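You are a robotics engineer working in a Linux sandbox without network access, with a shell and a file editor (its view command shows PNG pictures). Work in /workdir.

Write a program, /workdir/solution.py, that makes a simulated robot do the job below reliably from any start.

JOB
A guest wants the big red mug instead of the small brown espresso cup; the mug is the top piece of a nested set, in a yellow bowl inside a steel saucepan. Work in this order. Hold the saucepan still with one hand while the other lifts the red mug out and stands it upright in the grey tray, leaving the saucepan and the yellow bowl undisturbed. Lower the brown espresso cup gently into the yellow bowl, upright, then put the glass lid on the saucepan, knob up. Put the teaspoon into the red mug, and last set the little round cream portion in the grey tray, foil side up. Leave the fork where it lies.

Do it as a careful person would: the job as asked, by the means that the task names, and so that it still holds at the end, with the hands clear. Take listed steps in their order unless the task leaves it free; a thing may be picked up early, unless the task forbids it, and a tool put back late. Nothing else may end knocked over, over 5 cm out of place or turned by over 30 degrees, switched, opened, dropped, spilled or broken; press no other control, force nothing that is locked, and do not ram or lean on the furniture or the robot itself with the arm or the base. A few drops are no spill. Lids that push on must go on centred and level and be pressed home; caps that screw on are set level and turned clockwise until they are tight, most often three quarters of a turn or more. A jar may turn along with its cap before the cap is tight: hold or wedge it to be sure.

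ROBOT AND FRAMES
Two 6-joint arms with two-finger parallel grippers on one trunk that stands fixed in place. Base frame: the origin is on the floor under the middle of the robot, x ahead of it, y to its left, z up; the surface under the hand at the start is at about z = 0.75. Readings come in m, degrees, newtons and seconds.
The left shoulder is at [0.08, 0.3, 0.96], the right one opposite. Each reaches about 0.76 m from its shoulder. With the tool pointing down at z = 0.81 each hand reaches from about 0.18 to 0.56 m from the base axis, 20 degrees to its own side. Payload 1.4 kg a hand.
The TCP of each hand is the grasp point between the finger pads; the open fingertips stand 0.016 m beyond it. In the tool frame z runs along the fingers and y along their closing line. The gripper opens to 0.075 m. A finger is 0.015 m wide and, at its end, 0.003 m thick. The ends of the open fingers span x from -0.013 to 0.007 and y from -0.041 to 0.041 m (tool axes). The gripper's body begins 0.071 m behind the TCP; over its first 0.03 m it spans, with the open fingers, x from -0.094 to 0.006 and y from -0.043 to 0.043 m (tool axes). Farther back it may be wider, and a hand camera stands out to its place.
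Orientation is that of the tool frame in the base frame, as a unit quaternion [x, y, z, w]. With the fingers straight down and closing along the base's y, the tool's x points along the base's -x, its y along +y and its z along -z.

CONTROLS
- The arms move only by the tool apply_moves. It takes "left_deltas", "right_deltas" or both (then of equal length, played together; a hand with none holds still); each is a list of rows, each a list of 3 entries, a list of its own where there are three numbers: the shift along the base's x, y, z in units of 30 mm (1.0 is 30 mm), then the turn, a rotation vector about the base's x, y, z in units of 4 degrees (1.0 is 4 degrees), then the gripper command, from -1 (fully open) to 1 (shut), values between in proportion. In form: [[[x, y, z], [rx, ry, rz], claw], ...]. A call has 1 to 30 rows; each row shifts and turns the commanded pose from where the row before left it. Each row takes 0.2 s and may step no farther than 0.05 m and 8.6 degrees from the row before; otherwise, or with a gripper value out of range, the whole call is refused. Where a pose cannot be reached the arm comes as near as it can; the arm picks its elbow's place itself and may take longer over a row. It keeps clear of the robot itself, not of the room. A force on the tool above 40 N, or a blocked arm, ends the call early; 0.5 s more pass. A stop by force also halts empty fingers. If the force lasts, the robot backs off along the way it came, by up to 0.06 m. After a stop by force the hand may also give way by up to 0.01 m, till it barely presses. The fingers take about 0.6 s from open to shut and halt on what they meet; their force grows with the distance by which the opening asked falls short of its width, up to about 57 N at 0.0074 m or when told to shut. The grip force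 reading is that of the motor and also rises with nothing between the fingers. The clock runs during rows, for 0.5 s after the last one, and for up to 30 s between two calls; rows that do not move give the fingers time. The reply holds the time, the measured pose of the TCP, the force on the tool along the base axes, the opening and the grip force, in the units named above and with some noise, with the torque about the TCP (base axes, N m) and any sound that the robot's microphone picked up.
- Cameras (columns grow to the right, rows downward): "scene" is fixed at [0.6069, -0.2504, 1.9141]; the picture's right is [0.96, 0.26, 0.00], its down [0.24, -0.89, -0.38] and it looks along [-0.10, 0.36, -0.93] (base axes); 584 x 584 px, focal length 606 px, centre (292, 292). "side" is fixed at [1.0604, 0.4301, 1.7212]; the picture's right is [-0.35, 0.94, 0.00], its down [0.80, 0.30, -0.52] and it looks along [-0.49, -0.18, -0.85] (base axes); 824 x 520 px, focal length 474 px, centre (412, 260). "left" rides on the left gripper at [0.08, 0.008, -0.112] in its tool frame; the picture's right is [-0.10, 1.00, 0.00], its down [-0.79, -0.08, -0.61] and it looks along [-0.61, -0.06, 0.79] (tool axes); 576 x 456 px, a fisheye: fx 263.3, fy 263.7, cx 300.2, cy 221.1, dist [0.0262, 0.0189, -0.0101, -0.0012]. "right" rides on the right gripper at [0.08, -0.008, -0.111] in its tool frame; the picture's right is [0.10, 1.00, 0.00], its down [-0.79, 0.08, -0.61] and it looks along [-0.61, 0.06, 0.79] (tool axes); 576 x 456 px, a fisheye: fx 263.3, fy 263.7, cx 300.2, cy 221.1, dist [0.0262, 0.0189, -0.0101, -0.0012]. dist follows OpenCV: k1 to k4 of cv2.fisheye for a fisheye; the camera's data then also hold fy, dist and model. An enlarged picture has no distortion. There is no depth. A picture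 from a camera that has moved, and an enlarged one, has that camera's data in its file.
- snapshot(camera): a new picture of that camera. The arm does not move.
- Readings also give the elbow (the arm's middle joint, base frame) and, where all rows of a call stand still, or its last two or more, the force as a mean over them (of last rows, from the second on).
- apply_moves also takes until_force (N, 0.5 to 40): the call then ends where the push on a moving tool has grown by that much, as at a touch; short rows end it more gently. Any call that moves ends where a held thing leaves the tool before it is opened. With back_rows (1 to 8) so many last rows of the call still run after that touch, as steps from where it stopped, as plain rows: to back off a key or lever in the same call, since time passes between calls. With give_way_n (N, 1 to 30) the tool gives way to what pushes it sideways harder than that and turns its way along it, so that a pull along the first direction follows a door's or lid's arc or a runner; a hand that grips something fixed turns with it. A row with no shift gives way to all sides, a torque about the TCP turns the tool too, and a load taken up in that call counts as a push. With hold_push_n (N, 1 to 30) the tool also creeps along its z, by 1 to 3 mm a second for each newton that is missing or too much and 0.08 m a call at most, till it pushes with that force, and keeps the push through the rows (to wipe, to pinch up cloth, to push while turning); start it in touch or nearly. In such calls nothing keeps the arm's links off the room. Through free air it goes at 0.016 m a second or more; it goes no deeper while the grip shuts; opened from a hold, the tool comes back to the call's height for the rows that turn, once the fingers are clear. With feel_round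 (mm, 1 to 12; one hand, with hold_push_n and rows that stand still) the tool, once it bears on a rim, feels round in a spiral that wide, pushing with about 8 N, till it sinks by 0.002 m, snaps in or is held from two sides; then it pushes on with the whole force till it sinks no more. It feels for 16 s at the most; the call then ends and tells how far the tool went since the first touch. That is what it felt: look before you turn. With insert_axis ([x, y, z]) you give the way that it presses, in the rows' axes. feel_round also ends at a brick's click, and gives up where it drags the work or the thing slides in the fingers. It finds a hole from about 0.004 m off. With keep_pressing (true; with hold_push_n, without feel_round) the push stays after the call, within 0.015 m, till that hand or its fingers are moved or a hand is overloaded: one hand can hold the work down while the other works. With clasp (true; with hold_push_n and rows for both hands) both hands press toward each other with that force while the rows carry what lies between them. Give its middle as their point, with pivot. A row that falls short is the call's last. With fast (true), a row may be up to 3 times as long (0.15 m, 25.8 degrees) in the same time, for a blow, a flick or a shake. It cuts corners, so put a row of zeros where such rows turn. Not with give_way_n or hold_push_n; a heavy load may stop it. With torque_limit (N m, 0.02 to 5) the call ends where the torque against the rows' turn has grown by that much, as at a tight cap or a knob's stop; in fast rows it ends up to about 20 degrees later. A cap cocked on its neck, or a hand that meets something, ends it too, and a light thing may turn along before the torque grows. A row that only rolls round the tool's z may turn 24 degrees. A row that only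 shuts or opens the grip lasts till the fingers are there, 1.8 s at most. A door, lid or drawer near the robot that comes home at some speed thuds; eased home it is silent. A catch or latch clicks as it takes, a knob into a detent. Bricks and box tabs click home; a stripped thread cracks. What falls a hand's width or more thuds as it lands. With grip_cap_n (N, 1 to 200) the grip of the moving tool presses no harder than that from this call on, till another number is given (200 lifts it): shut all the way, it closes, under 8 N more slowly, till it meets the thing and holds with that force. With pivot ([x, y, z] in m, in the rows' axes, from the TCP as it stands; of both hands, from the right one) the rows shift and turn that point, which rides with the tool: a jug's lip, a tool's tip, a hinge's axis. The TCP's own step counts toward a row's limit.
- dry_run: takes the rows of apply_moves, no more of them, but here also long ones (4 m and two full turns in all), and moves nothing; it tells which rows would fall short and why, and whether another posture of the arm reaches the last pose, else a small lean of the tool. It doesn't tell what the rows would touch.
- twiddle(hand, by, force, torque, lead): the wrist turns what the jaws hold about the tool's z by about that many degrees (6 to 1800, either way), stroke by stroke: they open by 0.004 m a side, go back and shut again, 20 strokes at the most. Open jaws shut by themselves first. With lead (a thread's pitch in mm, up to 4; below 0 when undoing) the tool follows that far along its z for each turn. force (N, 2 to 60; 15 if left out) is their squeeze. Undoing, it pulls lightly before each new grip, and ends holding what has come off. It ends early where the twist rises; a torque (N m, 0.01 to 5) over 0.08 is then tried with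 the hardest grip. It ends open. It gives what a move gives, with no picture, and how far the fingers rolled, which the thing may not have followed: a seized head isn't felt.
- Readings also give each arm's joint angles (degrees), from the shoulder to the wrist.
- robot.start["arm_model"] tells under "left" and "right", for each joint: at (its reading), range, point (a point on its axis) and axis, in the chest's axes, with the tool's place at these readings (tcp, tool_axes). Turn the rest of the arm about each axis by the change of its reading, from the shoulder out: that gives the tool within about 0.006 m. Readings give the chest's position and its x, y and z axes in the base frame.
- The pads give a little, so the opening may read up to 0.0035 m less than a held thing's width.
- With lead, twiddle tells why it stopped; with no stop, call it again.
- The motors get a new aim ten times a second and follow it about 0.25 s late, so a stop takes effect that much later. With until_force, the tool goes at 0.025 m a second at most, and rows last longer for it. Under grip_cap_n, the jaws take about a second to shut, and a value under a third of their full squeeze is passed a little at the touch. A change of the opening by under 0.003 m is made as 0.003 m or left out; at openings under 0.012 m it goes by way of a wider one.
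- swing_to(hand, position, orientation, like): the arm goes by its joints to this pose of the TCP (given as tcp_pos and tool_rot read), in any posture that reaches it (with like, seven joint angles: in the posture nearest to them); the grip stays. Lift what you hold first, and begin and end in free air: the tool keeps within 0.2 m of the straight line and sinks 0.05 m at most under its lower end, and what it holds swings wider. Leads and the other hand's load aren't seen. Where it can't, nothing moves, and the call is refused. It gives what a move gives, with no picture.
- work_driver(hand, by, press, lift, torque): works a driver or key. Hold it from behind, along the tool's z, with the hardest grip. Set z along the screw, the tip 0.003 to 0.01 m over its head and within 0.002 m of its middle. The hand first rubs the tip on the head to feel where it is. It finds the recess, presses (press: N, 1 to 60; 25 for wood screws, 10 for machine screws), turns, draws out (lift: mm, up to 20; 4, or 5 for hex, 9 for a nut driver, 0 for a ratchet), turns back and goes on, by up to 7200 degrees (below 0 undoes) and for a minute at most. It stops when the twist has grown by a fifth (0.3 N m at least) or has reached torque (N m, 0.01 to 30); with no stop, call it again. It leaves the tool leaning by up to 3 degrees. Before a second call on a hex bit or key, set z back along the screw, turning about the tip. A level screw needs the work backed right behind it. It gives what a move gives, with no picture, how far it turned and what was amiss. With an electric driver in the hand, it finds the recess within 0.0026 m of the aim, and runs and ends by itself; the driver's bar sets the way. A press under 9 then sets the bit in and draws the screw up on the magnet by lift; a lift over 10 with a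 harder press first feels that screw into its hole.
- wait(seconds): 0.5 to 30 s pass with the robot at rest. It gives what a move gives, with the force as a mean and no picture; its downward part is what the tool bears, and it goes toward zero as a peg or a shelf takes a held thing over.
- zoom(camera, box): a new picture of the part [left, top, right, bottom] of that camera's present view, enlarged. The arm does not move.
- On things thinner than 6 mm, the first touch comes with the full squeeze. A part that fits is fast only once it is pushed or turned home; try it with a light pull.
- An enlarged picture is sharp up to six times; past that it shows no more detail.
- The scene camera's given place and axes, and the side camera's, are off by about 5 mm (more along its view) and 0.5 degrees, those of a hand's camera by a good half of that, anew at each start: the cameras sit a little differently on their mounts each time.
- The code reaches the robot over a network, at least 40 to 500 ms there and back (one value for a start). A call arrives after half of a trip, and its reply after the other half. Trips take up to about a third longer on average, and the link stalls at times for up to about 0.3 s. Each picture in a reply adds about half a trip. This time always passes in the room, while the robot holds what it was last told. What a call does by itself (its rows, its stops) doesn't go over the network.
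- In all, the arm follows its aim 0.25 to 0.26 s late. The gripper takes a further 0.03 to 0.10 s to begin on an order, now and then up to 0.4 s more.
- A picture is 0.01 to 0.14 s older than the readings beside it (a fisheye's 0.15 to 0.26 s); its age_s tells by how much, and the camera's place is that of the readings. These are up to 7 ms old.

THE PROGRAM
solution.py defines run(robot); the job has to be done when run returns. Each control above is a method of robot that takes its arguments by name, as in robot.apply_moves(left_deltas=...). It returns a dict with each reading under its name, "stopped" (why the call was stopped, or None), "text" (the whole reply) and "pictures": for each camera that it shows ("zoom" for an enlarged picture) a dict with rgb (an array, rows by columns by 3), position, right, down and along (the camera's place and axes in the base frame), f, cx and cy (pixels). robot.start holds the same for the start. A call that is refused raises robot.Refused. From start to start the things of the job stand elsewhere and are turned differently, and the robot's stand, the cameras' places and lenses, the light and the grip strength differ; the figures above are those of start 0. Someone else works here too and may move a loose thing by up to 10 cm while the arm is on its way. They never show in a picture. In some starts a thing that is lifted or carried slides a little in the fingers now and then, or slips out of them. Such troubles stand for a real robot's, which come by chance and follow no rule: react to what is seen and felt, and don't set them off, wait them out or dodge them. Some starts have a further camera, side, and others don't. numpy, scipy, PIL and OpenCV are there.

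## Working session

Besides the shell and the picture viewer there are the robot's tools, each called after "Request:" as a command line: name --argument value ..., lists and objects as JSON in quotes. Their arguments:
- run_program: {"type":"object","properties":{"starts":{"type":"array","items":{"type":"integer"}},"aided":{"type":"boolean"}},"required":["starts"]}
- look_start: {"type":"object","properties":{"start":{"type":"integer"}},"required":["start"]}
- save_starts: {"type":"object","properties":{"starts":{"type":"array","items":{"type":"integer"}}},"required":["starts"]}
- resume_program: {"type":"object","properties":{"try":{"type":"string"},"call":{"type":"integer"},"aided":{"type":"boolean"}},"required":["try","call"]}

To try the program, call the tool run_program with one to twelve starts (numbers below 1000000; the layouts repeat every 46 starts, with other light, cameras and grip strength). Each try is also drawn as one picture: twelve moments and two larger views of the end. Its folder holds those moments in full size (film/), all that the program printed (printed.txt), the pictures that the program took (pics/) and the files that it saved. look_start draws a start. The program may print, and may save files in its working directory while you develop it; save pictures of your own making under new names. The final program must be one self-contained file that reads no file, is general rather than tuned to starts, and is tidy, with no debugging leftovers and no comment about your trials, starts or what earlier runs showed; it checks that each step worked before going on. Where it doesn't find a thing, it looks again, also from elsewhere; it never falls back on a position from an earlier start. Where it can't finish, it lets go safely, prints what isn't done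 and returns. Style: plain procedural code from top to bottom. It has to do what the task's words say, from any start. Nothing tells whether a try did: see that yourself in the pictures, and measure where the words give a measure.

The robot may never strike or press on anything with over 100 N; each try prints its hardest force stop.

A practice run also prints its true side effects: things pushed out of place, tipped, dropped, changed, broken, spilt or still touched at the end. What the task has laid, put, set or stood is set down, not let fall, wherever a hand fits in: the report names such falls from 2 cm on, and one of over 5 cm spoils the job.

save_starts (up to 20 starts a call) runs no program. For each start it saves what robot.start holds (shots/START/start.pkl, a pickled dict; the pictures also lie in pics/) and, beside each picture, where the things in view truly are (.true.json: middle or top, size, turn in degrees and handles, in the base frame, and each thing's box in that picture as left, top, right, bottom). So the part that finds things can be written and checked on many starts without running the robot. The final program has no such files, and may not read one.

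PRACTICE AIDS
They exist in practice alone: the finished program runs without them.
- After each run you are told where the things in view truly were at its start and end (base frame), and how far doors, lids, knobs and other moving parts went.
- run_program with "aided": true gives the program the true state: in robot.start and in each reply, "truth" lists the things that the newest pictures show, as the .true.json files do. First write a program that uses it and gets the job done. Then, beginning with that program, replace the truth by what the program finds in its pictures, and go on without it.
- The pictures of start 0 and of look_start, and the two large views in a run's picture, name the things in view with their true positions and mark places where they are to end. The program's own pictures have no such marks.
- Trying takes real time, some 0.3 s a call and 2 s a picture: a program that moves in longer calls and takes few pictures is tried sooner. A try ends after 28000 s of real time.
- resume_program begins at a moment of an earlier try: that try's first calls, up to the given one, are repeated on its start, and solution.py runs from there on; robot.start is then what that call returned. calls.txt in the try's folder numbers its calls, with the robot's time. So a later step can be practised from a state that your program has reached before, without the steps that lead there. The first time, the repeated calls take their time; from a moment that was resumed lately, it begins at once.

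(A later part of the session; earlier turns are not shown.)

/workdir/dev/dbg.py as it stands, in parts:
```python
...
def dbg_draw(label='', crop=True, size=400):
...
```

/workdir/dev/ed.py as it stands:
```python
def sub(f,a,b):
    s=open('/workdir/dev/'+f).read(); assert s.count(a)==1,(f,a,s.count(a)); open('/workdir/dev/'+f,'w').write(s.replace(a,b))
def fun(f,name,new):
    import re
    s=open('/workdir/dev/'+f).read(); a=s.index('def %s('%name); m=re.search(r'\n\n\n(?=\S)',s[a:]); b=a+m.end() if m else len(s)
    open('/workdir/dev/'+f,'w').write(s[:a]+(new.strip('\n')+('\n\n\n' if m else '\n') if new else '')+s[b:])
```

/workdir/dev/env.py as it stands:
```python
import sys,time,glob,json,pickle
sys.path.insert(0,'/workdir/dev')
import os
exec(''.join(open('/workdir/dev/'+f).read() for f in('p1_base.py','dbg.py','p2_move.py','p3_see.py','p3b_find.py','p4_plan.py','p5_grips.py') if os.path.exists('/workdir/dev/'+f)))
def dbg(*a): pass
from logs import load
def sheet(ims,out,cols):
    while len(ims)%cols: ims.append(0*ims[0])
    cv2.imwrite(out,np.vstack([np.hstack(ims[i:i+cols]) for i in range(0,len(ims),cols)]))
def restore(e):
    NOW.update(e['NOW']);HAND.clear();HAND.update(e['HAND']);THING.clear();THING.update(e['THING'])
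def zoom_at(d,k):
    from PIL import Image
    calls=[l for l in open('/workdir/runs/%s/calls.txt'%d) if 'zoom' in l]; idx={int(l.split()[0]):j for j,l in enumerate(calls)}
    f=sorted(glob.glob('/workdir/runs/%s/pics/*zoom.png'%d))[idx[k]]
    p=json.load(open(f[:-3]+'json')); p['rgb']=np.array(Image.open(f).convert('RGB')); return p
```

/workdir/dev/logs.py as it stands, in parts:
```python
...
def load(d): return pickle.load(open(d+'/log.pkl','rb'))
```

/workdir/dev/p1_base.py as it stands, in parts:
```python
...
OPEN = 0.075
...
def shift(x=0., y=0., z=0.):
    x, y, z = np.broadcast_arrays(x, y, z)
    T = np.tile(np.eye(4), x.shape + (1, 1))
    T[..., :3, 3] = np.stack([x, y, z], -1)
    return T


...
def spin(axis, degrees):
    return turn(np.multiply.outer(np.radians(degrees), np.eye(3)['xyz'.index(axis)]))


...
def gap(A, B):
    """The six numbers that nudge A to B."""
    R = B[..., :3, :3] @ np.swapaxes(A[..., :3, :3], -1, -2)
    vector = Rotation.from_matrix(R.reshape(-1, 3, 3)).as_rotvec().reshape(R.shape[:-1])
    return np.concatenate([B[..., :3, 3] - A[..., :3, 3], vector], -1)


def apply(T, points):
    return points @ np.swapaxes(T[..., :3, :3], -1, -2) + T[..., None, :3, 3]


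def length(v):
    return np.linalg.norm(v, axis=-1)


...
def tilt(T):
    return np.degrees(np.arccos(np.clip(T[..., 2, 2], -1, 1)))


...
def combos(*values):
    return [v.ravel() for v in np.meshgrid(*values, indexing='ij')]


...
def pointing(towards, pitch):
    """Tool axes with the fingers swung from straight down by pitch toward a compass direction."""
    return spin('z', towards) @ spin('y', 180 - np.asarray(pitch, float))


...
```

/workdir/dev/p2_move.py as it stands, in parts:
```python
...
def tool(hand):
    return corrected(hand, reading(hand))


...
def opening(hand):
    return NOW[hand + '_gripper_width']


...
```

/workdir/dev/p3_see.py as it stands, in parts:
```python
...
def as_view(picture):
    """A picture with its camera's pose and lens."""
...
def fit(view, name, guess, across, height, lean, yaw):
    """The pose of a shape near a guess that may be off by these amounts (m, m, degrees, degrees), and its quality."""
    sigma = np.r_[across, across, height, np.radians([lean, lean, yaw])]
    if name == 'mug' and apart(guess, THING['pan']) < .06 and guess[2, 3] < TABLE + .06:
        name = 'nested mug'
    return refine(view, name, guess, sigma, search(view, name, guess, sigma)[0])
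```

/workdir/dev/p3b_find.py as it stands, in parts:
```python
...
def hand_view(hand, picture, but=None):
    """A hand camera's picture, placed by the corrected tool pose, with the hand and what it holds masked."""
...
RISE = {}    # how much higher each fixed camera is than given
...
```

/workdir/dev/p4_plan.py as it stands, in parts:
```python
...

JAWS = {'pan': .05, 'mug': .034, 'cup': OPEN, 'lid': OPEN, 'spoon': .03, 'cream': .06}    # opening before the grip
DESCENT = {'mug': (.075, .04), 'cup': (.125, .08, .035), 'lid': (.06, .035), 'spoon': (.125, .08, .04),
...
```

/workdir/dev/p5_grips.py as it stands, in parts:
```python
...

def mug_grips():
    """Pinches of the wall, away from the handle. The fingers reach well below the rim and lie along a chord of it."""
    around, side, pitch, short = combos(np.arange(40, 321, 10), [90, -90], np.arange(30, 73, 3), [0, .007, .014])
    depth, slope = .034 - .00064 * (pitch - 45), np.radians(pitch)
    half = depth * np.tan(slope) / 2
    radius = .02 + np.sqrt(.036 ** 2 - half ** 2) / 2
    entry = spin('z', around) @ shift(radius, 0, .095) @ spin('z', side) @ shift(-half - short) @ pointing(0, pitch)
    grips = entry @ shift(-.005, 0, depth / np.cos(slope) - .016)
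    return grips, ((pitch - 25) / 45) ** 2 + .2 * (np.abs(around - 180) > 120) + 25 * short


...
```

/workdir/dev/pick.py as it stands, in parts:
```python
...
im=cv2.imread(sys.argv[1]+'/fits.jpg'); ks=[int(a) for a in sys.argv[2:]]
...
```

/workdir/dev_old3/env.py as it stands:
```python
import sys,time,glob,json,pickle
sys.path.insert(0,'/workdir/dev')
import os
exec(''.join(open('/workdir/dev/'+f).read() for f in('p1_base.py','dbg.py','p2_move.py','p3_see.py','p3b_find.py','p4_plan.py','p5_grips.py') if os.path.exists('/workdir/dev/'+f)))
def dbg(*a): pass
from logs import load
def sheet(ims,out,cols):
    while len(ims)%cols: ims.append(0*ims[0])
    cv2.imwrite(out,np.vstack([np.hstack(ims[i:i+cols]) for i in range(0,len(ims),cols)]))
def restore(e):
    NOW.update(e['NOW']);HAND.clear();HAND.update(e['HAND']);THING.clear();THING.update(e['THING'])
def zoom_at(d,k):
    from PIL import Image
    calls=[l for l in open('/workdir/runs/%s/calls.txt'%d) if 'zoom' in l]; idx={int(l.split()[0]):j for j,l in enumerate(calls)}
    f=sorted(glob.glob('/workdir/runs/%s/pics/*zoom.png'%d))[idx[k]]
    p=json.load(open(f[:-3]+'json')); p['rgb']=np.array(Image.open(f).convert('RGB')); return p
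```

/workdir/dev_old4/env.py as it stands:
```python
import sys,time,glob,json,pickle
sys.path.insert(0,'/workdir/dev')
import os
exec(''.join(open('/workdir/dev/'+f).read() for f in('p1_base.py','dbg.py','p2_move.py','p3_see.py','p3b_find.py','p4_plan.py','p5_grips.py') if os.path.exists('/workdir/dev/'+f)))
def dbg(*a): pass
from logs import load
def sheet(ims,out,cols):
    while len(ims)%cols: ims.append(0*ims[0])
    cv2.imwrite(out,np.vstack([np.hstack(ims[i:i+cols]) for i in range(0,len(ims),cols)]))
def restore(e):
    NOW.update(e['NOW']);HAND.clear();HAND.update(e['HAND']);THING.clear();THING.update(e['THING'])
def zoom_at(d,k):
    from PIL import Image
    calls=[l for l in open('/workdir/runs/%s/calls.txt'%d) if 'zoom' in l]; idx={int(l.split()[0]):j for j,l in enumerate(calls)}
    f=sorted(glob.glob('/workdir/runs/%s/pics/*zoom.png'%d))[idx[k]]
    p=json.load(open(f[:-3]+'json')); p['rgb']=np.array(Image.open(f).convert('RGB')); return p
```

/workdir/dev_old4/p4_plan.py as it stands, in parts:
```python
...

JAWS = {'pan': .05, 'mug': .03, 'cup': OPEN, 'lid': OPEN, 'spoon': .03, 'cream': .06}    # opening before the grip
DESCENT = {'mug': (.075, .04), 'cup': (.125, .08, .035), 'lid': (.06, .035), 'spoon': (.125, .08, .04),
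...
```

```bash
cd /workdir; python3 dev/show.py runs/026_*
```

```text
## 026_start11

=mug[19 15s] choose mug [('right', (.42))]; H r mug d4 q.65 5,8,-4/-0,-1,0 #17; put mug value -.06 [.491 -.306 .753] [-3. 18. 124. -14. 9. 8.]; mug true 2 vs 0;  mug [.51 -.301 .754] y111 t0 | bowl [.547 .134 .753] y-166 t22; 
=cup[85 146s] cup true 0 vs 1;  cup [.535 .149 .761] y134 t7; 
=lid[133 225s] lid true 3 vs 1; lid off [1.3 -1.7 .];  lid [.55 .128 .838] y128 t1; 
=spoon[180 305s] touched early -13.3 [-1.3, -.4, 12.3]; put spoon value .24 [.5 -.316 .834] [-54. 74. 30. 1. 5. 7.]; H l spoon d3 q.27 1,-1,1/0,-0,0 #74; spoon true 83 vs 85; mouth .45;  mug [.508 -.301 .754] y114 t0 | spoon [.509 -.324 .817] y102 t72; 
=cream[238 404s] L r cream d4 q.19 -11,1,2/0,-0,0 #81; TROUBLE[247] right hand does not see cream where it was; L S cream d8 q.15 -4,8,0/-0,-0,0 #86; mouth .45;  cream [.298 -.099 .75] y116 t0; 
=cream[260 443s] put cream value -.01 [.542 -.369 .753] [-12. 63. 42. 75. 1. 73.]; cream true 2 vs 0; mouth .44;  cream [.554 -.367 .753] y-33 t0 | spoon [.507 -.323 .817] y94 t73; END 520
## 026_start12

=mug[19 16s] !![55] row 9 (right hand): held thing left tool; L S mug d8 q.48 0,-12,-58/11,13,-6 #17; L S mug d8 q.47 -4,16,0/-4,15,-179 #18; L S mug d8 q.46 -40,-1,28/-4,16,-179 #19; L S mug d8 q.10 0,0,0/-0,0,0 #20; L S mug d8 q.11 -2,-0,0/-0,-0,0 #21; L S mug d8 q.11 -1,-2,0/0,-0,0 #22; L S mug d8 q.50 -3,13,0/-2,13,-179 #23; L S mug d8 q.73 -9,-17,0/13,18,-178 #24;  mug [.53 .184 .772] y169 t24 | bowl [.503 .176 .753] y-165 t22; 
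=mug[77 120s] L r mug d4 q.23 1,-1,2/0,-0,-0 #33; TROUBLE[88] right hand does not see mug where it was; 
=mug[99 180s] L r mug d4 q.25 2,-1,1/-0,0,0 #43; TROUBLE[113] right hand does not see mug where it was; 
=mug[124 233s] L r mug d4 q.53 1,2,4/0,1,-0 #52; L r mug d4 q.21 1,-1,2/-0,-0,0 #53; TROUBLE[136] right hand does not see mug where it was; END 306
## 026_start13

=mug[19 16s] L r mug d6 q.97 -14,-3,0/2,-4,0 #22; mug true 8 vs 2; touched early 11.4 [.1, -.8, 4.4];  mug [.474 -.093 .754] y-169 t0 | bowl [.547 .135 .754] y-172 t15; 
=cup[89 153s] cup true 0 vs 0; touched early 10.3 [2.3, -.8, 7.2];  cup [.543 .141 .765] y141 t8; 
=lid[131 231s] lid true 1 vs 0; lid off [.2 -.8 .];  lid [.551 .13 .836] y76 t0; 
=spoon[179 314s] touched early -14.1 [-1.1, 2.8, 13.0]; H l spoon d3 q.31 1,-1,-1/-1,2,1 #74; spoon true 72 vs 70; mouth .31;  spoon [.482 -.104 .814] y137 t71; 
=cream[231 405s] put cream value .18 [.443 -.185 .753] [15. 35. 93. 42. -15. -58.]; cream true 2 vs 0; mouth .30;  cream [.448 -.193 .753] y-162 t0; END 480
## 026_start14

=mug[20 16s] H r mug d4 q.62 8,8,-6/-1,1,-0 #18; put mug value .15 [.474 -.255 .753] [-5. 18. 123. -13. -22. -17.]; mug true 1 vs 0;  mug [.477 -.246 .754] y150 t0 | bowl [.553 .135 .753] y-169 t22; 
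=cup[86 174s] cup true 2 vs 0;  cup [.552 .15 .761] y113 t10; 
=lid[127 259s] lid true 2 vs 2; lid off [.3 -.9 .];  lid [.551 .129 .838] y-39 t1; 
=spoon[169 346s] L l spoon d4 q.20 -10,-1,1/0,-0,0 #69; TROUBLE[179] left hand does not see spoon where it was; L S spoon d8 q.16 -10,3,0/0,0,0 #75; L S spoon d8 q.51 0,3,0/-0,0,2 #76;  spoon [.293 .214 .75] y-72 t0; 
=spoon[192 386s] touched early -14.8 [-1.3, 8.6, 18.2]; H l spoon d3 q.31 1,-2,1/1,-0,-0 #86; spoon true 81 vs 80; mouth .55;  spoon [.488 -.262 .815] y117 t68; 
=cream[245 498s] put cream value -.02 [.424 -.343 .753] [-7. 35. 93. 44. 4. 21.]; cream true 3 vs 2; mouth .53;  cream [.42 -.337 .753] y-81 t0; END 586
## 026_start15
L S spoon d8 q.37 0,-0,0/-0,-0,1 #7; 
=mug[20 16s] L r mug d4 q.59 2,9,2/-1,2,-0 #17; H r mug d4 q.68 6,5,-7/-2,2,0 #18; put mug value .22 [.511 -.22 .753] [9. 21. 120. -17. 8. 6.]; mug true 1 vs 1;  mug [.51 -.215 .754] y125 t0 | bowl [.554 .134 .753] y-169 t22; 
=cup[82 143s] L s bowl d14 q.52 1,-2,1/-15,0,-0 #31; cup true 1 vs 0;  cup [.548 .157 .761] y38 t7; 
=lid[126 220s] lid true 0 vs 0; touched early 9.4 [-2.3, .0, 2.4]; lid off [9.7 -5.6 .];  lid [.559 .126 .84] y-54 t2 | pan [.555 .127 .75] y-180 t0; lid off [2.4 -.1 .];  lid [.552 .131 .843] y-54 t0;  lid [.555 .127 .836] y-53 t0 | cup [.553 .153 .763] y39 t5 | bowl [.56 .13 .753] y-167 t20; 
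=spoon[173 301s] touched early -16.5 [-.6, 3.9, 13.5]; H l spoon d3 q.26 -1,1,2/3,2,-0 #76; L l mug d5 q.87 1,-2,10/-1,-2,-0 #77; spoon true 71 vs 68; mouth .32;  spoon [.52 -.222 .812] y134 t72; 
=cream[227 391s] H r cream d3 q.85 0,0,-2/0,-6,-0 #90; cream true 4 vs 7; mouth .34;  cream [.444 -.272 .753] y-3 t0; END 460
## 026_start16
L S lid d8 q.77 12,7,0/0,0,0 #4; L S cream d8 q.30 2,8,0/-0,-0,0 #6; L S cream d8 q.29 -6,6,0/-0,-0,0 #7; 
=mug[21 15s] H r mug d4 q.67 8,9,-4/0,-1,-0 #19; put mug value .19 [.488 -.247 .753] [3. 18. 122. -13. 4. 3.]; mug true 1 vs 0;  mug [.506 -.252 .754] y127 t0 | bowl [.549 .133 .753] y-165 t22; 
=cup[87 150s] cup true 3 vs 2; touched early 7.3 [1.4, .1, 5.9];  cup [.538 .146 .761] y137 t10; 
=lid[132 230s] lid true 1 vs 0; touched early 9.0 [-4.6, -1.3, 3.2]; lid off [6.8 -1.1 .];  lid [.556 .129 .839] y-3 t2 | pan [.553 .131 .75] y179 t0; lid off [1.1 -.2 .];  lid [.551 .13 .838] y-3 t0;  cup [.542 .147 .761] y136 t10 | bowl [.552 .134 .753] y-166 t22; 
=spoon[181 312s] touched early -13.7 [.8, -.5, 6.9]; H l spoon d3 q.44 4,-1,-7/-1,-5,-0 #77; spoon true 81 vs 80; mouth .21;  spoon [.515 -.272 .817] y145 t73; 
=cream[239 410s] choose cream [('left', (-1.18)), ('right', (-.19))]; grip right cream value -.19 [55. 43. 89. 27. -39. -56.]; grip right cream value -.22 [53. 41. 92. 25. -43. -57.]; put cream value .24 [.412 -.277 .753] [9. 19. 137. -19. 15. 14.]; cream true 4 vs 1; mouth .21;  cream [.426 -.283 .753] y97 t0; END 493
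## 026_start18
L S mug d8 q.99 14,-7,0/-13,4,179 #2; 
=mug[19 16s] choose mug [('right', (-.14))]; grip right mug value -.14 [42. 74. 27. 8. 10. -7.]; grip right mug value -.79 [41. 77. 21. 12. 7. -5.]; L r mug d4 q.23 1,-0,0/0,1,-0 #16; TROUBLE[50] right hand does not see mug where it was;  mug [.596 .19 .774] y-173 t11 | bowl [.595 .183 .754] y-173 t14; 
=mug[62 114s] choose mug [('right', (-.18))]; grip right mug value -.18 [43. 75. 24. 13. 10. -7.]; grip right mug value -1.08 [43. 77. 20. 14. 9. -7.]; L r mug d4 q.51 1,2,-1/0,0,-0 #27; H r mug d4 q.39 -0,7,2/-1,3,-0 #28; put mug value .19 [.545 -.16 .753] [3. 37. 107. -33. -35. -13.]; H r mug d3 q.38 -1,7,2/-1,4,-0 #29; H r mug d3 q.37 -1,7,2/-1,3,0 #31; L r mug d6 q.39 3,17,0/-1,-2,-0 #32; mug true 13 vs 0; L S mug d8 q.69 17,30,-5/-1,2,-0 #34;  mug [.57 -.118 .754] y178 t0 | bowl [.598 .185 .753] y-170 t22; 
=cup[116 217s] L l cup d4 q.23 1,-4,2/1,-0,-0 #42; TROUBLE[125] left hand does not see cup where it was; L S cup d8 q.14 -11,12,0/-0,-0,0 #47;  cup [.591 .493 .75] y-116 t0; 
=cup[139 254s] H l cup d4 q.84 0,0,-11/5,-6,0 #56; cup true 3 vs 0;  cup [.526 .431 .75] y-135 t0; 
=cup[184 331s] cup true 1 vs 1;  cup [.59 .195 .761] y138 t13; 
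=lid[234 420s] lid true 1 vs 1; lid off [.5 -.2 .];  lid [.6 .18 .837] y128 t1; 
=spoon[279 501s] touched early -11.4 [-2.8, -.5, 8.2]; H l spoon d3 q.38 1,0,5/2,4,1 #109; L l mug d5 q.79 4,9,8/1,-0,0 #110; spoon true 71 vs 71; mouth .44;  spoon [.578 -.128 .812] y135 t66; 
=cream[337 601s] put cream value .21 [.486 -.187 .753] [11. 39. 87. 37. -19. -46.]; L r tray d14 q.51 -11,-6,-1/-0,2,-2 #122; L r tray d5 q.38 -2,-5,0/0,0,-0 #124; cream true 2 vs 0; L S cream d8 q.92 -5,-13,-2/-0,0,-0 #129; mouth .45;  cream [.482 -.189 .753] y152 t0; END 676
## 026_start21

=mug[19 16s] choose mug [('right', (.38))]; L r mug d4 q.79 7,7,0/-0,1,0 #15; H r mug d4 q.67 8,11,-8/1,0,0 #17; put mug value .04 [.496 -.279 .753] [-2. 18. 121. -12. -2. -3.]; mug true 1 vs 4;  pan [.55 .132 .75] y180 t0 | mug [.496 -.281 .754] y131 t0 | bowl [.555 .136 .753] y-166 t22; 
=cup[92 160s] L s bowl d14 q.42 2,-1,-0/-16,-2,0 #30; TROUBLE[93] bowl is not to be seen in pan; 
=cup[102 169s] L s bowl d14 q.41 2,-1,-0/-16,-2,0 #38; TROUBLE[103] bowl is not to be seen in pan; 
=cup[112 179s] L s bowl d14 q.42 2,-1,-0/-17,-2,0 #46; TROUBLE[113] bowl is not to be seen in pan; 
=cup[122 187s] L s bowl d14 q.41 2,-1,-0/-16,-2,0 #54; TROUBLE[123] bowl is not to be seen in pan; END 197
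## 026_start52

=mug[19 16s] L r mug d4 q.65 7,7,1/-0,0,0 #15; H r mug d4 q.68 10,8,-6/-0,-0,0 #17; H r mug d3 q.89 6,0,-1/0,-6,0 #18; mug true 3 vs 2;  mug [.481 -.165 .754] y133 t0 | bowl [.555 .131 .753] y-168 t22; 
=cup[84 155s] L l cup d4 q.25 -2,2,-2/-0,0,0 #32; TROUBLE[92] left hand does not see cup where it was; L S cup d8 q.12 -6,-1,0/0,-0,-0 #37;  cup [.557 .424 .75] y20 t0; 
=cup[106 190s] cup true 2 vs 1;  cup [.547 .15 .763] y30 t10 | bowl [.557 .132 .753] y-168 t22; 
=lid[152 277s] lid true 1 vs 1; touched early 10.8 [-1.7, 1.9, 2.3]; lid off [9.4 -6.1 .];  lid [.558 .125 .841] y-41 t2 | pan [.551 .127 .75] y-180 t0; lid off [1.4 -.3 .];  lid [.551 .13 .84] y-41 t0;  lid [.551 .127 .836] y-41 t0 | cup [.549 .148 .764] y31 t8 | bowl [.559 .13 .754] y-167 t20; 
=spoon[203 370s] touched early -15.0 [-3.4, 1.9, 8.1]; H l spoon d3 q.38 -3,-0,-5/-4,6,2 #86; L l mug d5 q.78 -0,-2,13/-1,-0,0 #87; spoon true 71 vs 69; mouth .34;  spoon [.49 -.175 .814] y124 t72; 
=cream[254 463s] cream true 2 vs 0; mouth .36;  cream [.431 -.224 .753] y-126 t0; END 543
## 026_start53

=mug[19 16s] mug true 1 vs 1;  mug [.417 -.248 .754] y126 t0 | bowl [.547 .134 .753] y-169 t22; 
=cup[82 154s] put cup value .01 [.532 .14 .767] [-20. 54. 50. 66. -17. -57.]; cup true 2 vs 2;  cup [.535 .147 .762] y48 t9; 
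=lid[134 245s] lid true 0 vs 1; lid off [1.4 -1.4 .];  lid [.551 .128 .84] y154 t1;  lid [.55 .129 .836] y154 t0; 
=spoon[177 323s] touched early -14.6 [.4, -3.7, 9.0]; H l spoon d3 q.30 1,-0,5/-2,5,1 #74; spoon true 81 vs 80; mouth .46;  spoon [.434 -.261 .815] y143 t69; 
=cream[233 424s] put cream value -.02 [.313 -.314 .753] [-3. 13. 128. 28. -8. -35.]; cream true 2 vs 1; mouth .46;  cream [.323 -.317 .753] y123 t0; END 504
## 026_start71

=mug[19 16s] L r mug d4 q.63 8,4,1/-1,1,0 #16; TROUBLE[52] right hand does not get where it is sent;  mug [.55 .145 .773] y-171 t15 | bowl [.546 .135 .754] y-171 t15; 
=mug[64 112s] choose mug [('right', (.4))]; grip right mug value .20 [41. 66. 34. 27. -1. -14.]; L r mug d4 q.81 10,8,-0/-1,1,0 #24; TROUBLE[75] mug has moved;  mug [.549 .149 .772] y-169 t18; 
=mug[86 161s] choose mug [('right', (.24))]; grip right mug value .24 [41. 63. 35. 29. -. -18.]; grip right mug value -.06 [42. 65. 36. 25. -1. -19.]; put mug value .16 [.458 -.27 .753] [-7. 16. 134. -31. -19. -11.]; L r mug d6 q.75 -17,-3,0/-6,0,0 #41; mug true 4 vs 0;  mug [.469 -.258 .754] y141 t0; 
=cup[139 262s] cup true 2 vs 0;  cup [.536 .153 .761] y163 t8; 
=lid[181 341s] choose lid [('left', (.35)), ('right', (-18.0))];  lid [.759 .347 .75] y-11 t0; 
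=lid[211 396s] lid true 1 vs 1; lid off [1.2 . .];  lid [.551 .13 .837] y-38 t1; 
=spoon[255 471s] touched early -15.2 [.7, .4, 7.6]; H l spoon d3 q.44 1,-0,5/3,4,1 #104; spoon true 81 vs 80; mouth .46;  spoon [.483 -.273 .815] y121 t68; 
=cream[308 560s] put cream value .26 [.394 -.293 .753] [-3. 18. 126. 9. -11. -19.]; cream true 2 vs 3; mouth .47;  cream [.4 -.284 .753] y158 t0; END 640
## 026_start9

=mug[19 16s] put mug value .28 [.424 -.267 .753] [-3. 8. 132. -10. -9. -10.]; H r mug d3 q.87 6,-0,-3/-2,-1,-0 #18; mug true 3 vs 2;  mug [.441 -.274 .754] y141 t0 | bowl [.549 .134 .753] y171 t22; 
=cup[93 179s] put cup value .19 [.538 .159 .767] [-19. 51. 56. 60. -22. -57.]; cup true 1 vs 0;  cup [.541 .154 .761] y48 t9; 
=lid[138 270s] !![157] row 6 (left hand): held thing left tool; L S lid d8 q.09 48,2,-145/-0,6,0 #57;  lid [.734 .358 .75] y79 t0; 
=lid[173 336s] lid true 0 vs 0; lid off [1.3 -.6 .];  lid [.551 .129 .838] y48 t1; 
=spoon[215 423s] touched early -14.4 [1.5, 2.2, 9.6]; H l spoon d3 q.37 -1,1,4/2,2,0 #87; spoon true 78 vs 80; mouth .44;  spoon [.451 -.285 .814] y115 t71; 
=cream[267 526s] put cream value -.04 [.358 -.343 .753] [-8. 24. 111. 37. 6. 30.]; cream true 2 vs 1; mouth .43;  cream [.369 -.355 .753] y106 t0; END 612
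```

```bash
cd /workdir; cat dev/pick.py; python3 - <<'EOF'
import cv2,numpy as np
def t(d,k): im=cv2.imread('/workdir/runs/%s/fits.jpg'%d); return im[k//6*260:k//6*260+260,k%6*260:k%6*260+260]
rows=[[t('026_start52',k) for k in (13,14,15,16,17)]+[t('026_start21',30)],[t('026_start12',k) for k in (24,30,31,32,33,53)],[t('026_start18',k) for k in (14,15,16,27,28,32)]]
cv2.imwrite('/tmp/a.jpg',np.vstack([np.hstack(r) for r in rows]))
EOF
```

```text
import sys,cv2,numpy as np
im=cv2.imread(sys.argv[1]+'/fits.jpg'); ks=[int(a) for a in sys.argv[2:]]
ims=[im[k//6*260:k//6*260+260,k%6*260:k%6*260+260] for k in ks]
c=min(len(ims),5)
while len(ims)%c: ims.append(0*ims[0])
cv2.imwrite('/tmp/pick.jpg',np.vstack([np.hstack(ims[i:i+c]) for i in range(0,len(ims),c)]))
```

View /tmp/a.jpg

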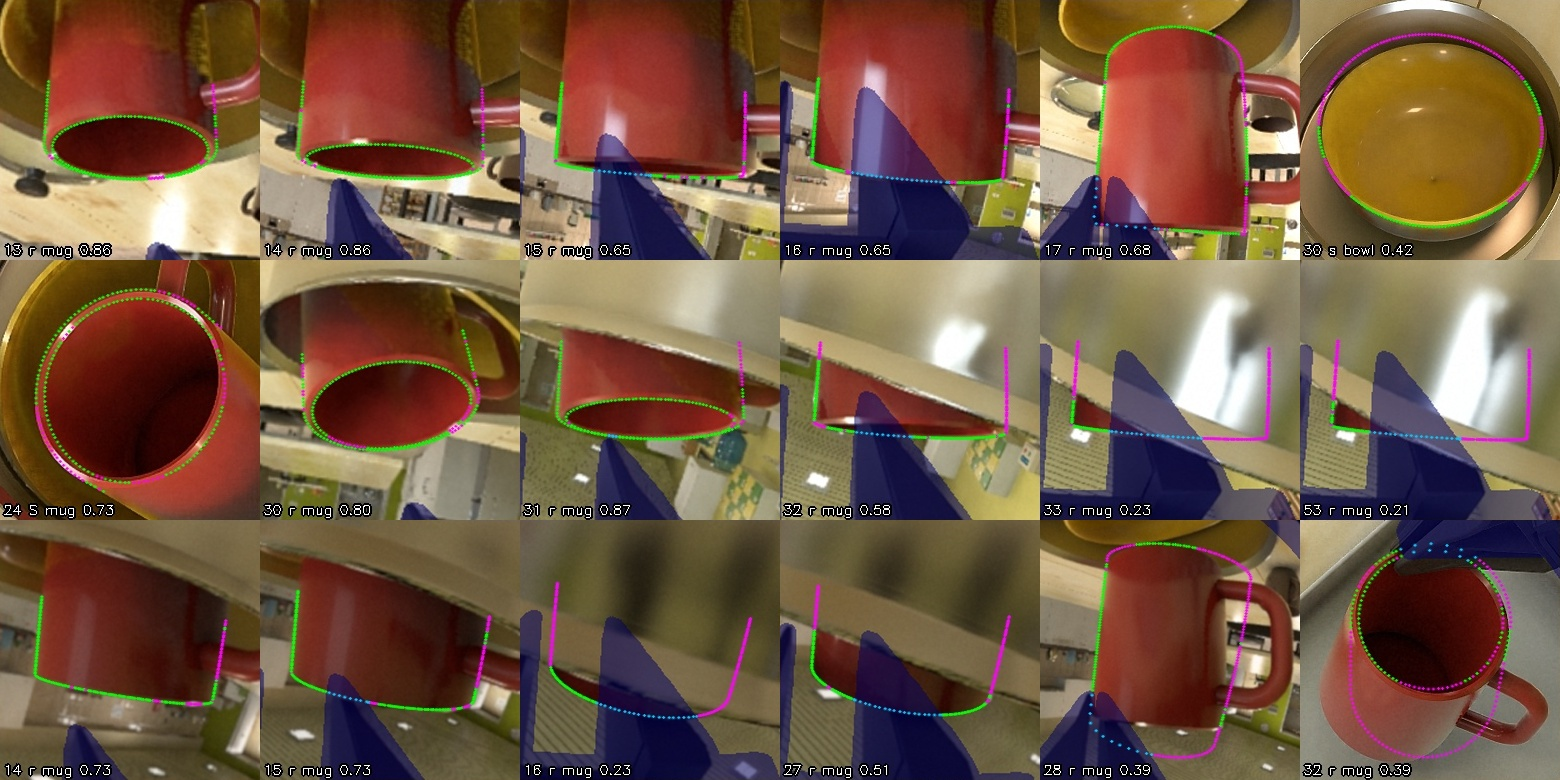

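```bash
cd /workdir; cat > /tmp/t11.py <<'EOF'
exec(open('/workdir/dev/env.py').read()); exec(open('/workdir/dev/p6_job.py').read())
def desc(G):
    # fingertip lower edge in mug frame, local tangent coordinates
    tip=(G@shift(.004,0,.016))[:3,3]; y=G[:3,1]; n=y[:2]/length(y[:2]); n=n*np.sign(n@tip[:2]); t=np.array([-n[1],n[0]]); t=t*np.sign(t@G[:2,2])
    return 'r%.0f s%.0f d%.0f p%.0f roll%.0f'%(1e3*tip[:2]@n,1e3*tip[:2]@t,1e3*(.095-tip[2]),np.degrees(np.arccos(-G[2,2])),np.degrees(np.arcsin(y[2])))
for d in sorted(glob.glob('/workdir/runs/%s_*'%sys.argv[1])):
    L=[e for e in load(d) if e['kind']=='look' and e['name']=='mug' and e['hand']=='right']
    k=[i for i,e in enumerate(L) if e['doubt']<0]
    if not k: continue
    k=k[0]; o=d.split('_')[1][5:]+':'
    for e in L[k-3:k]:
        restore(e); o+=' [%s q%.2f|%.0f]'%(desc(np.linalg.inv(e['found'])@tool('right')),e['quality'],1e3*length((e['truth']['mug']@shift(z=.0475))[:3,3]-(L[k-4]['truth']['mug']@shift(z=.0475))[:3,3]))
    for e in L[k:k+2]:
        restore(e)
        f,q=fit(hand_view('right',e['pic'],'mug'),'mug',e['guess'],.01,.01,8,0)
        o+=' H %s q%.2f'%(desc(np.linalg.inv(f)@tool('right')),q)
    print(o,'w%.1f'%(1e3*opening('right')))
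EOF
python3 /tmp/t11.py 026; python3 /tmp/t11.py 024
```

```text
11: [r38 s-10 d-13 p55 roll-0 q0.84|0] [r35 s3 d7 p54 roll-1 q0.70|0] [r37 s19 d31 p54 roll0 q0.67|3] H r36 s10 d24 p53 roll1 q0.68 H r35 s9 d25 p54 roll2 q0.68 w8.0
13: [r40 s-11 d-11 p52 roll-0 q0.87|0] [r38 s11 d8 p52 roll-0 q0.73|0] [r37 s16 d28 p52 roll-1 q0.73|0] H r33 s10 d26 p56 roll-1 q0.72 H r33 s9 d25 p55 roll-1 q0.67 w11.7
14: [r42 s-12 d-12 p54 roll-0 q0.77|0] [r42 s2 d7 p55 roll-0 q0.78|0] [r36 s13 d30 p56 roll-0 q0.71|6] H r34 s7 d21 p55 roll0 q0.61 H r34 s8 d21 p54 roll0 q0.72 w8.4
15: [r45 s-7 d-16 p55 roll-0 q0.81|0] [r41 s5 d7 p54 roll0 q0.80|0] [r39 s10 d29 p57 roll-1 q0.59|6] H r33 s8 d20 p57 roll0 q0.67 H r35 s7 d21 p57 roll2 q0.71 w8.5
16: [r39 s-9 d-15 p55 roll0 q0.83|0] [r38 s1 d6 p55 roll-0 q0.81|0] [r36 s19 d29 p55 roll-0 q0.73|2] H r36 s8 d24 p53 roll0 q0.69 H r36 s9 d25 p51 roll1 q0.70 w8.4
18: [r38 s-20 d-19 p73 roll1 q0.71|2] [r34 s2 d-2 p72 roll0 q0.80|2] [r33 s10 d13 p72 roll-0 q0.51|3] H r37 s-4 d9 p64 roll-2 q0.64 H r37 s0 d10 p60 roll-1 q0.74 w5.9
21: [r38 s-11 d-14 p54 roll0 q0.87|0] [r36 s-1 d9 p54 roll-0 q0.79|0] [r35 s13 d29 p56 roll-0 q0.71|8] H r35 s3 d22 p53 roll-1 q0.68 H r35 s6 d22 p47 roll-1 q0.73 w7.8
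52: [r41 s-13 d-13 p51 roll-0 q0.86|0] [r37 s-2 d11 p51 roll-0 q0.65|0] [r35 s16 d32 p52 roll-0 q0.65|4] H r37 s5 d22 p47 roll2 q0.69 H r35 s7 d24 p45 roll-0 q0.89 w8.1
53: [r46 s-10 d-15 p52 roll-0 q0.85|0] [r41 s3 d11 p52 roll-0 q0.74|0] [r38 s15 d29 p53 roll-1 q0.79|6] H r35 s8 d24 p53 roll0 q0.68 H r36 s8 d25 p51 roll0 q0.79 w8.0
71: [r38 s-28 d-17 p64 roll-1 q0.81|1] [r37 s9 d4 p63 roll1 q0.78|1] [r33 s16 d22 p63 roll-0 q0.75|1] H r36 s11 d17 p62 roll-0 q0.71 H r36 s12 d18 p60 roll1 q0.73 w8.4
9: [r42 s-8 d-17 p52 roll0 q0.85|0] [r38 s11 d10 p51 roll-0 q0.71|0] [r35 s11 d33 p52 roll1 q0.72|1] H r33 s13 d21 p50 roll-2 q0.60 H r35 s8 d19 p49 roll0 q0.88 w7.2
1: [r40 s-22 d-12 p70 roll1 q0.73|0] [r40 s3 d4 p68 roll0 q0.78|0] [r34 s15 d18 p69 roll-1 q0.56|2] H r35 s2 d17 p61 roll-1 q0.67 H r35 s4 d18 p57 roll-1 q0.72 w8.6
10: [r41 s-17 d-24 p48 roll-0 q0.83|1] [r39 s1 d4 p48 roll1 q0.84|1] [r36 s8 d24 p47 roll-1 q0.68|1] H r34 s9 d26 p44 roll-1 q0.78 H r35 s10 d26 p44 roll-1 q0.85 w9.0
22: [r43 s-22 d-17 p55 roll0 q0.86|0] [r39 s-0 d3 p53 roll-0 q0.70|0] [r38 s2 d26 p55 roll0 q0.74|0] H r35 s-10 d16 p51 roll-1 q0.73 H r36 s4 d27 p49 roll1 q0.59 w7.3
28: [r42 s-21 d-17 p52 roll0 q0.87|0] [r37 s-1 d3 p51 roll-0 q0.76|0] [r37 s3 d26 p53 roll-0 q0.68|0] H r34 s7 d28 p51 roll-1 q0.68 H r35 s6 d28 p50 roll-1 q0.66 w10.6
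3: [r40 s-18 d-18 p51 roll-0 q0.89|0] [r41 s-8 d2 p52 roll-1 q0.65|0] [r35 s11 d26 p51 roll0 q0.69|0] H r35 s9 d24 p53 roll0 q0.65 H r35 s9 d25 p52 roll1 q0.79 w8.3
33: [r38 s-21 d-18 p51 roll0 q0.85|0] [r37 s-2 d4 p51 roll-0 q0.73|0] [r35 s6 d32 p52 roll-0 q0.68|0] H r36 s7 d24 p51 roll-0 q0.69 w7.8
36: [r40 s-20 d-21 p51 roll0 q0.85|0] [r37 s-2 d7 p51 roll0 q0.72|0] [r36 s1 d26 p52 roll-1 q0.67|0] H r35 s6 d22 p43 roll-0 q0.77 H r35 s6 d22 p43 roll0 q0.91 w7.3
4: [r40 s-17 d-18 p55 roll0 q0.88|1] [r40 s-7 d1 p55 roll-0 q0.69|1] [r36 s14 d25 p55 roll-0 q0.71|2] H r33 s6 d21 p56 roll0 q0.74 H r35 s8 d22 p54 roll1 q0.80 w8.7
```

```bash
cd /workdir; grep -ho "bowl \[[^]]*\] y[-0-9]* t[0-9]*" runs/*/dbg.txt | awk '{print $NF}' | sort | uniq -c | sort -k2.2n | tr '\n' ' '; echo; python3 - <<'EOF'
import json,glob
for f in sorted(glob.glob('/workdir/shots/*/pics/000_scene.true.json'))[:3]:
    d=json.load(open(f)); d=d if isinstance(d,list) else d.get('things',d)
    for t in d:
        if 'bowl' in t['name'] or 'mug' in t['name']: print({k:v for k,v in t.items() if k!='box'})
EOF
cat dev/x_lift.py | head -50; ls runs | head -30 | tr '\n' ' '
```

```text
      1 t19       1 t21       2 t17       2 t18       3 t13       3 t16       3 t20       6 t15      10 t14      16 t22 
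{'name': 'red mug', 'centre': [0.526, 0.13, 0.823], 'size': [0.117, 0.078, 0.095], 'yaw': -180.0, 'tilt': 7, 'foot_top_z': [0.768, 0.877], 'handles': [[0.475, 0.13, 0.823]]}
{'name': 'yellow bowl', 'centre': [0.544, 0.13, 0.785], 'size': [0.14, 0.136, 0.061], 'yaw': -180.0, 'tilt': 12, 'foot_top_z': [0.741, 0.83]}
{'name': 'red mug', 'centre': [0.576, 0.18, 0.823], 'size': [0.117, 0.078, 0.095], 'yaw': -180.0, 'tilt': 7, 'foot_top_z': [0.768, 0.877], 'handles': [[0.525, 0.18, 0.823]]}
{'name': 'yellow bowl', 'centre': [0.594, 0.18, 0.785], 'size': [0.14, 0.136, 0.061], 'yaw': -180.0, 'tilt': 12, 'foot_top_z': [0.741, 0.83]}
{'name': 'red mug', 'centre': [0.526, 0.13, 0.823], 'size': [0.117, 0.078, 0.095], 'yaw': -180.0, 'tilt': 7, 'foot_top_z': [0.768, 0.877], 'handles': [[0.475, 0.13, 0.823]]}
{'name': 'yellow bowl', 'centre': [0.544, 0.13, 0.785], 'size': [0.14, 0.136, 0.061], 'yaw': -180.0, 'tilt': 12, 'foot_top_z': [0.741, 0.83]}

def run(robot):
    global ROBOT
    ROBOT = robot; NOW.update(robot.start); dbg_truth(robot.start)
    for h in SIDE: wake(h)
    HAND['left']['claw'] = 1.
    try:
        call('apply_moves', right_deltas=[[[0, 0, 0], [0, 0, 0], 1]], grip_cap_n=200)
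        for k in range(9):
            call('snapshot', camera='right')
            dbg(k, reading('right')[:3, 3], 'w', opening('right'), NOW['right_grasp_force'], NOW['right_ft_force']); dbg_true('mug', 'bowl')
            r = call('apply_moves', right_deltas=[[[0, 0, .1], [0, 0, 0], 1]] * 4)
            if r['stopped']: break
    finally:
        dbg_end()
004_start0 005_start0 006_start0 007_start0 008_start25 009_start25 010_start1 010_start2 010_start3 011_start0 011_start8 012_start1 012_start17 012_start20 012_start26 012_start33 012_start42 013_start0 014_start0 015_start0 016_start0 016_start1 017_start0 017_start1 018_start460 018_start461 018_start462 018_start463 018_start464 018_start465 
```

```bash
cd /workdir; cat > /tmp/t12.py <<'EOF'
exec(open('/workdir/dev/env.py').read()); exec(open('/workdir/dev/p6_job.py').read())
import re
for d in sorted(glob.glob('/workdir/runs/02[46]_*')):
    L=load(d); B=[e for e in L if e['kind']=='look' and e['name']=='bowl']
    if not B: continue
    e=B[0]; restore(e); RISE.clear()
    P=[x for x in L if x['kind']=='look' and x['name']=='pan']
    view=as_view(zoom_at(d.split('/')[-1],e['call']))
    t=re.findall(r'bowl \[[^]]*\] y\S+ t(\d+)',open(d+'/dbg.txt').read())
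    o=d[-12:]+' t'+(t[0] if t else '12')
    foot=e['guess']
    for a,h,l in ((.001,.001,9),(.004,.003,12),(.006,.004,15)):
        f,q=fit(view,'bowl',foot,a,h,l,0)
        o+=' | q%.2f t%.0f foot %s aim %s'%(q,tilt(f),np.round(gap(foot,f)[:3]*1e3),np.round((apply(f,np.array([[0,0,.075]]))[0]-foot[:3,3])[:2]*1e3))
    C=[x for x in L if x['name']=='lid' and x['hand']=='left']
    print(o.replace('.]',']').replace('. ',' '), 'cup', np.round((C[0]['truth']['cup']-C[0]['truth']['pan'])[:2,3]*1e3) if C else '')
EOF
python3 /tmp/t12.py
```

```text
Traceback (most recent call last):
  File "/tmp/t12.py", line 15, in <module>
    C=[x for x in L if x['name']=='lid' and x['hand']=='left']
                       ~^^^^^^^^
KeyError: 'name'
```

```bash
cd /workdir; sed -i "s/if x\['name'\]=='lid'/if x.get('name')=='lid'/" /tmp/t12.py; python3 /tmp/t12.py
```

```text
s/024_start1 t13 | q0.85 t11 foot [ 0 -0  1] aim [-11  10] | q0.87 t13 foot [ 1 -1  3] aim [-11  11] | q0.88 t13 foot [ 1 -1  4] aim [-11  11] cup [-5.  7.]
/024_start10 t14 | q0.82 t12 foot [-0  0  1] aim [-13   9] | q0.85 t13 foot [-0 -1  4] aim [-14   8] | q0.85 t13 foot [-0 -1  4] aim [-14   8] cup [-9. 11.]
/024_start22 t21 | q0.67 t21 foot [ 4  1 -1] aim [-19  16] | q0.75 t23 foot [ 6  0 -1] aim [-19  15] | q0.75 t23 foot [ 6 -0 -2] aim [-19  15] cup [-22.  12.]
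/024_start28 t14 | q0.90 t13 foot [ 0 -4 -2] aim [-13   6] | q0.89 t13 foot [ 0 -4 -2] aim [-13   6] | q0.89 t13 foot [ 0 -4 -3] aim [-13   6] cup [-7.  4.]
s/024_start3 t18 | q0.86 t16 foot [ 1 -4 -1] aim [-5 16] | q0.86 t17 foot [ 1 -5  1] aim [-5 15] | q0.86 t17 foot [ 1 -6  2] aim [-5 15] cup [-5. 19.]
/024_start36 t22 | q0.64 t20 foot [ 2 -1 -0] aim [-10  22] | q0.69 t24 foot [ 3 -4  1] aim [-10  23] | q0.74 t9 foot [-14   9  -9] aim [-4 12] cup [-6. 16.]
s/024_start4 t16 | q0.88 t12 foot [ 0 -1 -0] aim [-10  11] | q0.90 t14 foot [-0 -3  2] aim [-10  12] | q0.91 t14 foot [-0 -3  3] aim [-10  12] cup [-7. 11.]
/026_start11 t22 | q0.47 t16 foot [ 1 -0 -0] aim [-11  16] | q0.86 t22 foot [ 6 -8 -1] aim [-11  15] | q0.88 t22 foot [ 7 -9  3] aim [-10  14] cup [-14.  19.]
/026_start13 t15 | q0.89 t13 foot [ 1 -0  1] aim [-10  13] | q0.89 t14 foot [ 0 -1  3] aim [-10  13] | q0.89 t14 foot [ 0 -1  3] aim [-11  13] cup [-7. 10.]
/026_start14 t22 | q0.56 t15 foot [ 1 -0  0] aim [ 1 19] | q0.76 t5 foot [ 6 10 -3] aim [-0 11] | q0.76 t5 foot [ 6  9 -3] aim [-1 11] cup [ 2. 19.]
/026_start15 t22 | q0.62 t18 foot [ 0 -1  0] aim [-1 23] | q0.74 t24 foot [ 6 -8 -3] aim [-2 22] | q0.75 t29 foot [  9 -14  -4] aim [-2 21] cup [-2. 27.]
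/026_start16 t22 | q0.45 t16 foot [ 2 -0  0] aim [-12  16] | q0.86 t21 foot [ 5 -6 -1] aim [-11  15] | q0.86 t21 foot [ 5 -6 -1] aim [-11  15] cup [-10.  16.]
/026_start18 t14 | q0.67 t16 foot [ 1 -2  0] aim [-9 16] | q0.76 t21 foot [ 7 -3  4] aim [-11  17] | q0.79 t23 foot [ 8 -3  7] aim [-13  17] cup [-9. 15.]
/026_start21 t22 | q0.46 t14 foot [1 0 0] aim [-1 18] | q0.90 t22 foot [  8 -10  -0] aim [ 0 17] | q0.90 t22 foot [  8 -10   1] aim [ 0 17] cup 
/026_start52 t22 | q0.69 t8 foot [-1  0 -1] aim [-0 10] | q0.71 t9 foot [-1 -1 -3] aim [ 0 10] | q0.71 t9 foot [-1 -2 -4] aim [ 0 10] cup [-3. 19.]
/026_start53 t22 | q0.59 t17 foot [-0  0 -0] aim [-13  19] | q0.68 t2 foot [-8 11 -6] aim [-6  9] | q0.70 t2 foot [-7 11 -6] aim [-6  8] cup [-15.  18.]
/026_start71 t15 | q0.69 t17 foot [ 2 -2 -1] aim [-10  17] | q0.80 t19 foot [ 2 -5 -3] aim [-10  17] | q0.80 t19 foot [ 2 -5 -3] aim [-9 17] cup [-13.  23.]
s/026_start9 t22 | q0.59 t14 foot [ 1 -0  0] aim [-4 18] | q0.71 t5 foot [ 4 12 -4] aim [-3 10] | q0.71 t6 foot [ 4 12 -4] aim [-3 10] cup [-8. 24.]
```

```bash
cd /workdir; cat > /tmp/e6.py <<'EOF'
exec(open('/workdir/dev/ed.py').read())
fun('p5_grips.py', 'mug_grips', '''
def mug_grips():
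    """Pinches of the wall, away from the handle."""
    around, side, pitch = combos(np.arange(40, 321, 10), [90, -90], np.arange(30, 73, 3))
    grips = spin('z', around) @ shift(.037, 0, .084) @ pointing(side, pitch)
    return grips, ((pitch - 25) / 45) ** 2 + .2 * (np.abs(around - 180) > 120)
''')
sub('p4_plan.py', "'mug': .034, 'cup': OPEN", "'mug': .03, 'cup': OPEN")
EOF
python3 /tmp/e6.py; grep -h "HOLD . spoon" runs/026_start{11,15,16,52}/dbg.txt | cut -c1-130; python3 - <<'EOF'
import cv2,numpy as np,sys
sys.path.insert(0,'/workdir/dev')
exec(open('/workdir/dev/env.py').read()); exec(open('/workdir/dev/p6_job.py').read())
ims=[]
for d in ('026_start11','026_start52'):
    for e in [e for e in load('/workdir/runs/'+d) if e['kind']=='look' and e['name']=='spoon' and e['doubt']<0]:
        restore(e); h=e['hand']; fit(hand_view(h,e['pic'],'spoon'),'spoon',e['guess'],.003,.003,3,3); ims.append(dbg_draw(d[-2:],crop=False,size=320))
sheet(ims,'/tmp/a.jpg',len(ims)//2)
EOF
```

```text
[207 345s] HOLD l spoon doubt 0.004 q 0.72 [-3.1 -3.8 -3.4] [ 2.8 -2.3 -2.5] offset [-6.  0.  3.] #70
[210 356s] HOLD l spoon doubt 0.003 q 0.92 [-1.6  2.4  1.2] [2.2 1.9 1.2] offset [-6.  0.  3.] #71
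[216 368s] HOLD l spoon doubt 0.003 q 0.71 [ 1.2 -2.5  0.4] [-2.3 -0.6  1.9] offset [ -4.  12. -12.] #73
[220 373s] HOLD l spoon doubt 0.003 q 0.27 [ 1.  -0.6  0.8] [ 0.4 -0.5  0.4] offset [ -4.  12. -12.] #74
[201 340s] HOLD l spoon doubt 0.004 q 0.86 [ 0.4 -1.   1.5] [-1.7 -0.  -1.3] offset [17. -4.  1.] #72
[204 353s] HOLD l spoon doubt 0.003 q 0.88 [-0.6  0.8 -0.4] [-0.9  0.3  0.5] offset [17. -4.  1.] #73
[208 360s] HOLD l spoon doubt 0.003 q 0.79 [-0.5 -1.4  0.1] [ 0.7 -0.9 -0.8] offset [13.  2. -6.] #75
[210 363s] HOLD l spoon doubt 0.003 q 0.26 [-0.9  1.3  1.8] [ 2.8  1.6 -0.3] offset [13.  2. -6.] #76
[211 357s] HOLD l spoon doubt 0.004 q 0.76 [ 1.2 -2.1 -1.2] [ 2.9  2.3 -0.8] offset [-7.  6.  0.] #73
[216 369s] HOLD l spoon doubt 0.003 q 0.85 [-0.5 -0.1  0.2] [-0.5 -0.8  2.1] offset [-7.  6.  0.] #74
[219 376s] HOLD l spoon doubt 0.003 q 0.88 [-0.3  0.5  0.1] [ 1.7  0.7 -0.2] offset [-10.  17.   2.] #76
[221 379s] HOLD l spoon doubt 0.003 q 0.44 [ 3.5 -0.6 -7.1] [-1.1 -5.  -0.3] offset [-10.  17.   2.] #77
[231 414s] HOLD l spoon doubt 0.004 q 0.89 [ 2.8  4.2 -0.5] [ 1.  -0.4 -0.6] offset [ -6. -12.  -1.] #82
[234 428s] HOLD l spoon doubt 0.003 q 0.86 [-0.9  0.4  1.7] [5.5 3.3 0.6] offset [ -6. -12.  -1.] #83
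[238 436s] HOLD l spoon doubt 0.003 q 0.72 [0.8 0.3 0.3] [-0.5  1.7  0.1] offset [-7.  2. -3.] #85
[240 439s] HOLD l spoon doubt 0.003 q 0.38 [-3.4 -0.2 -4.6] [-3.8  5.5  2.4] offset [-7.  2. -3.] #86
```

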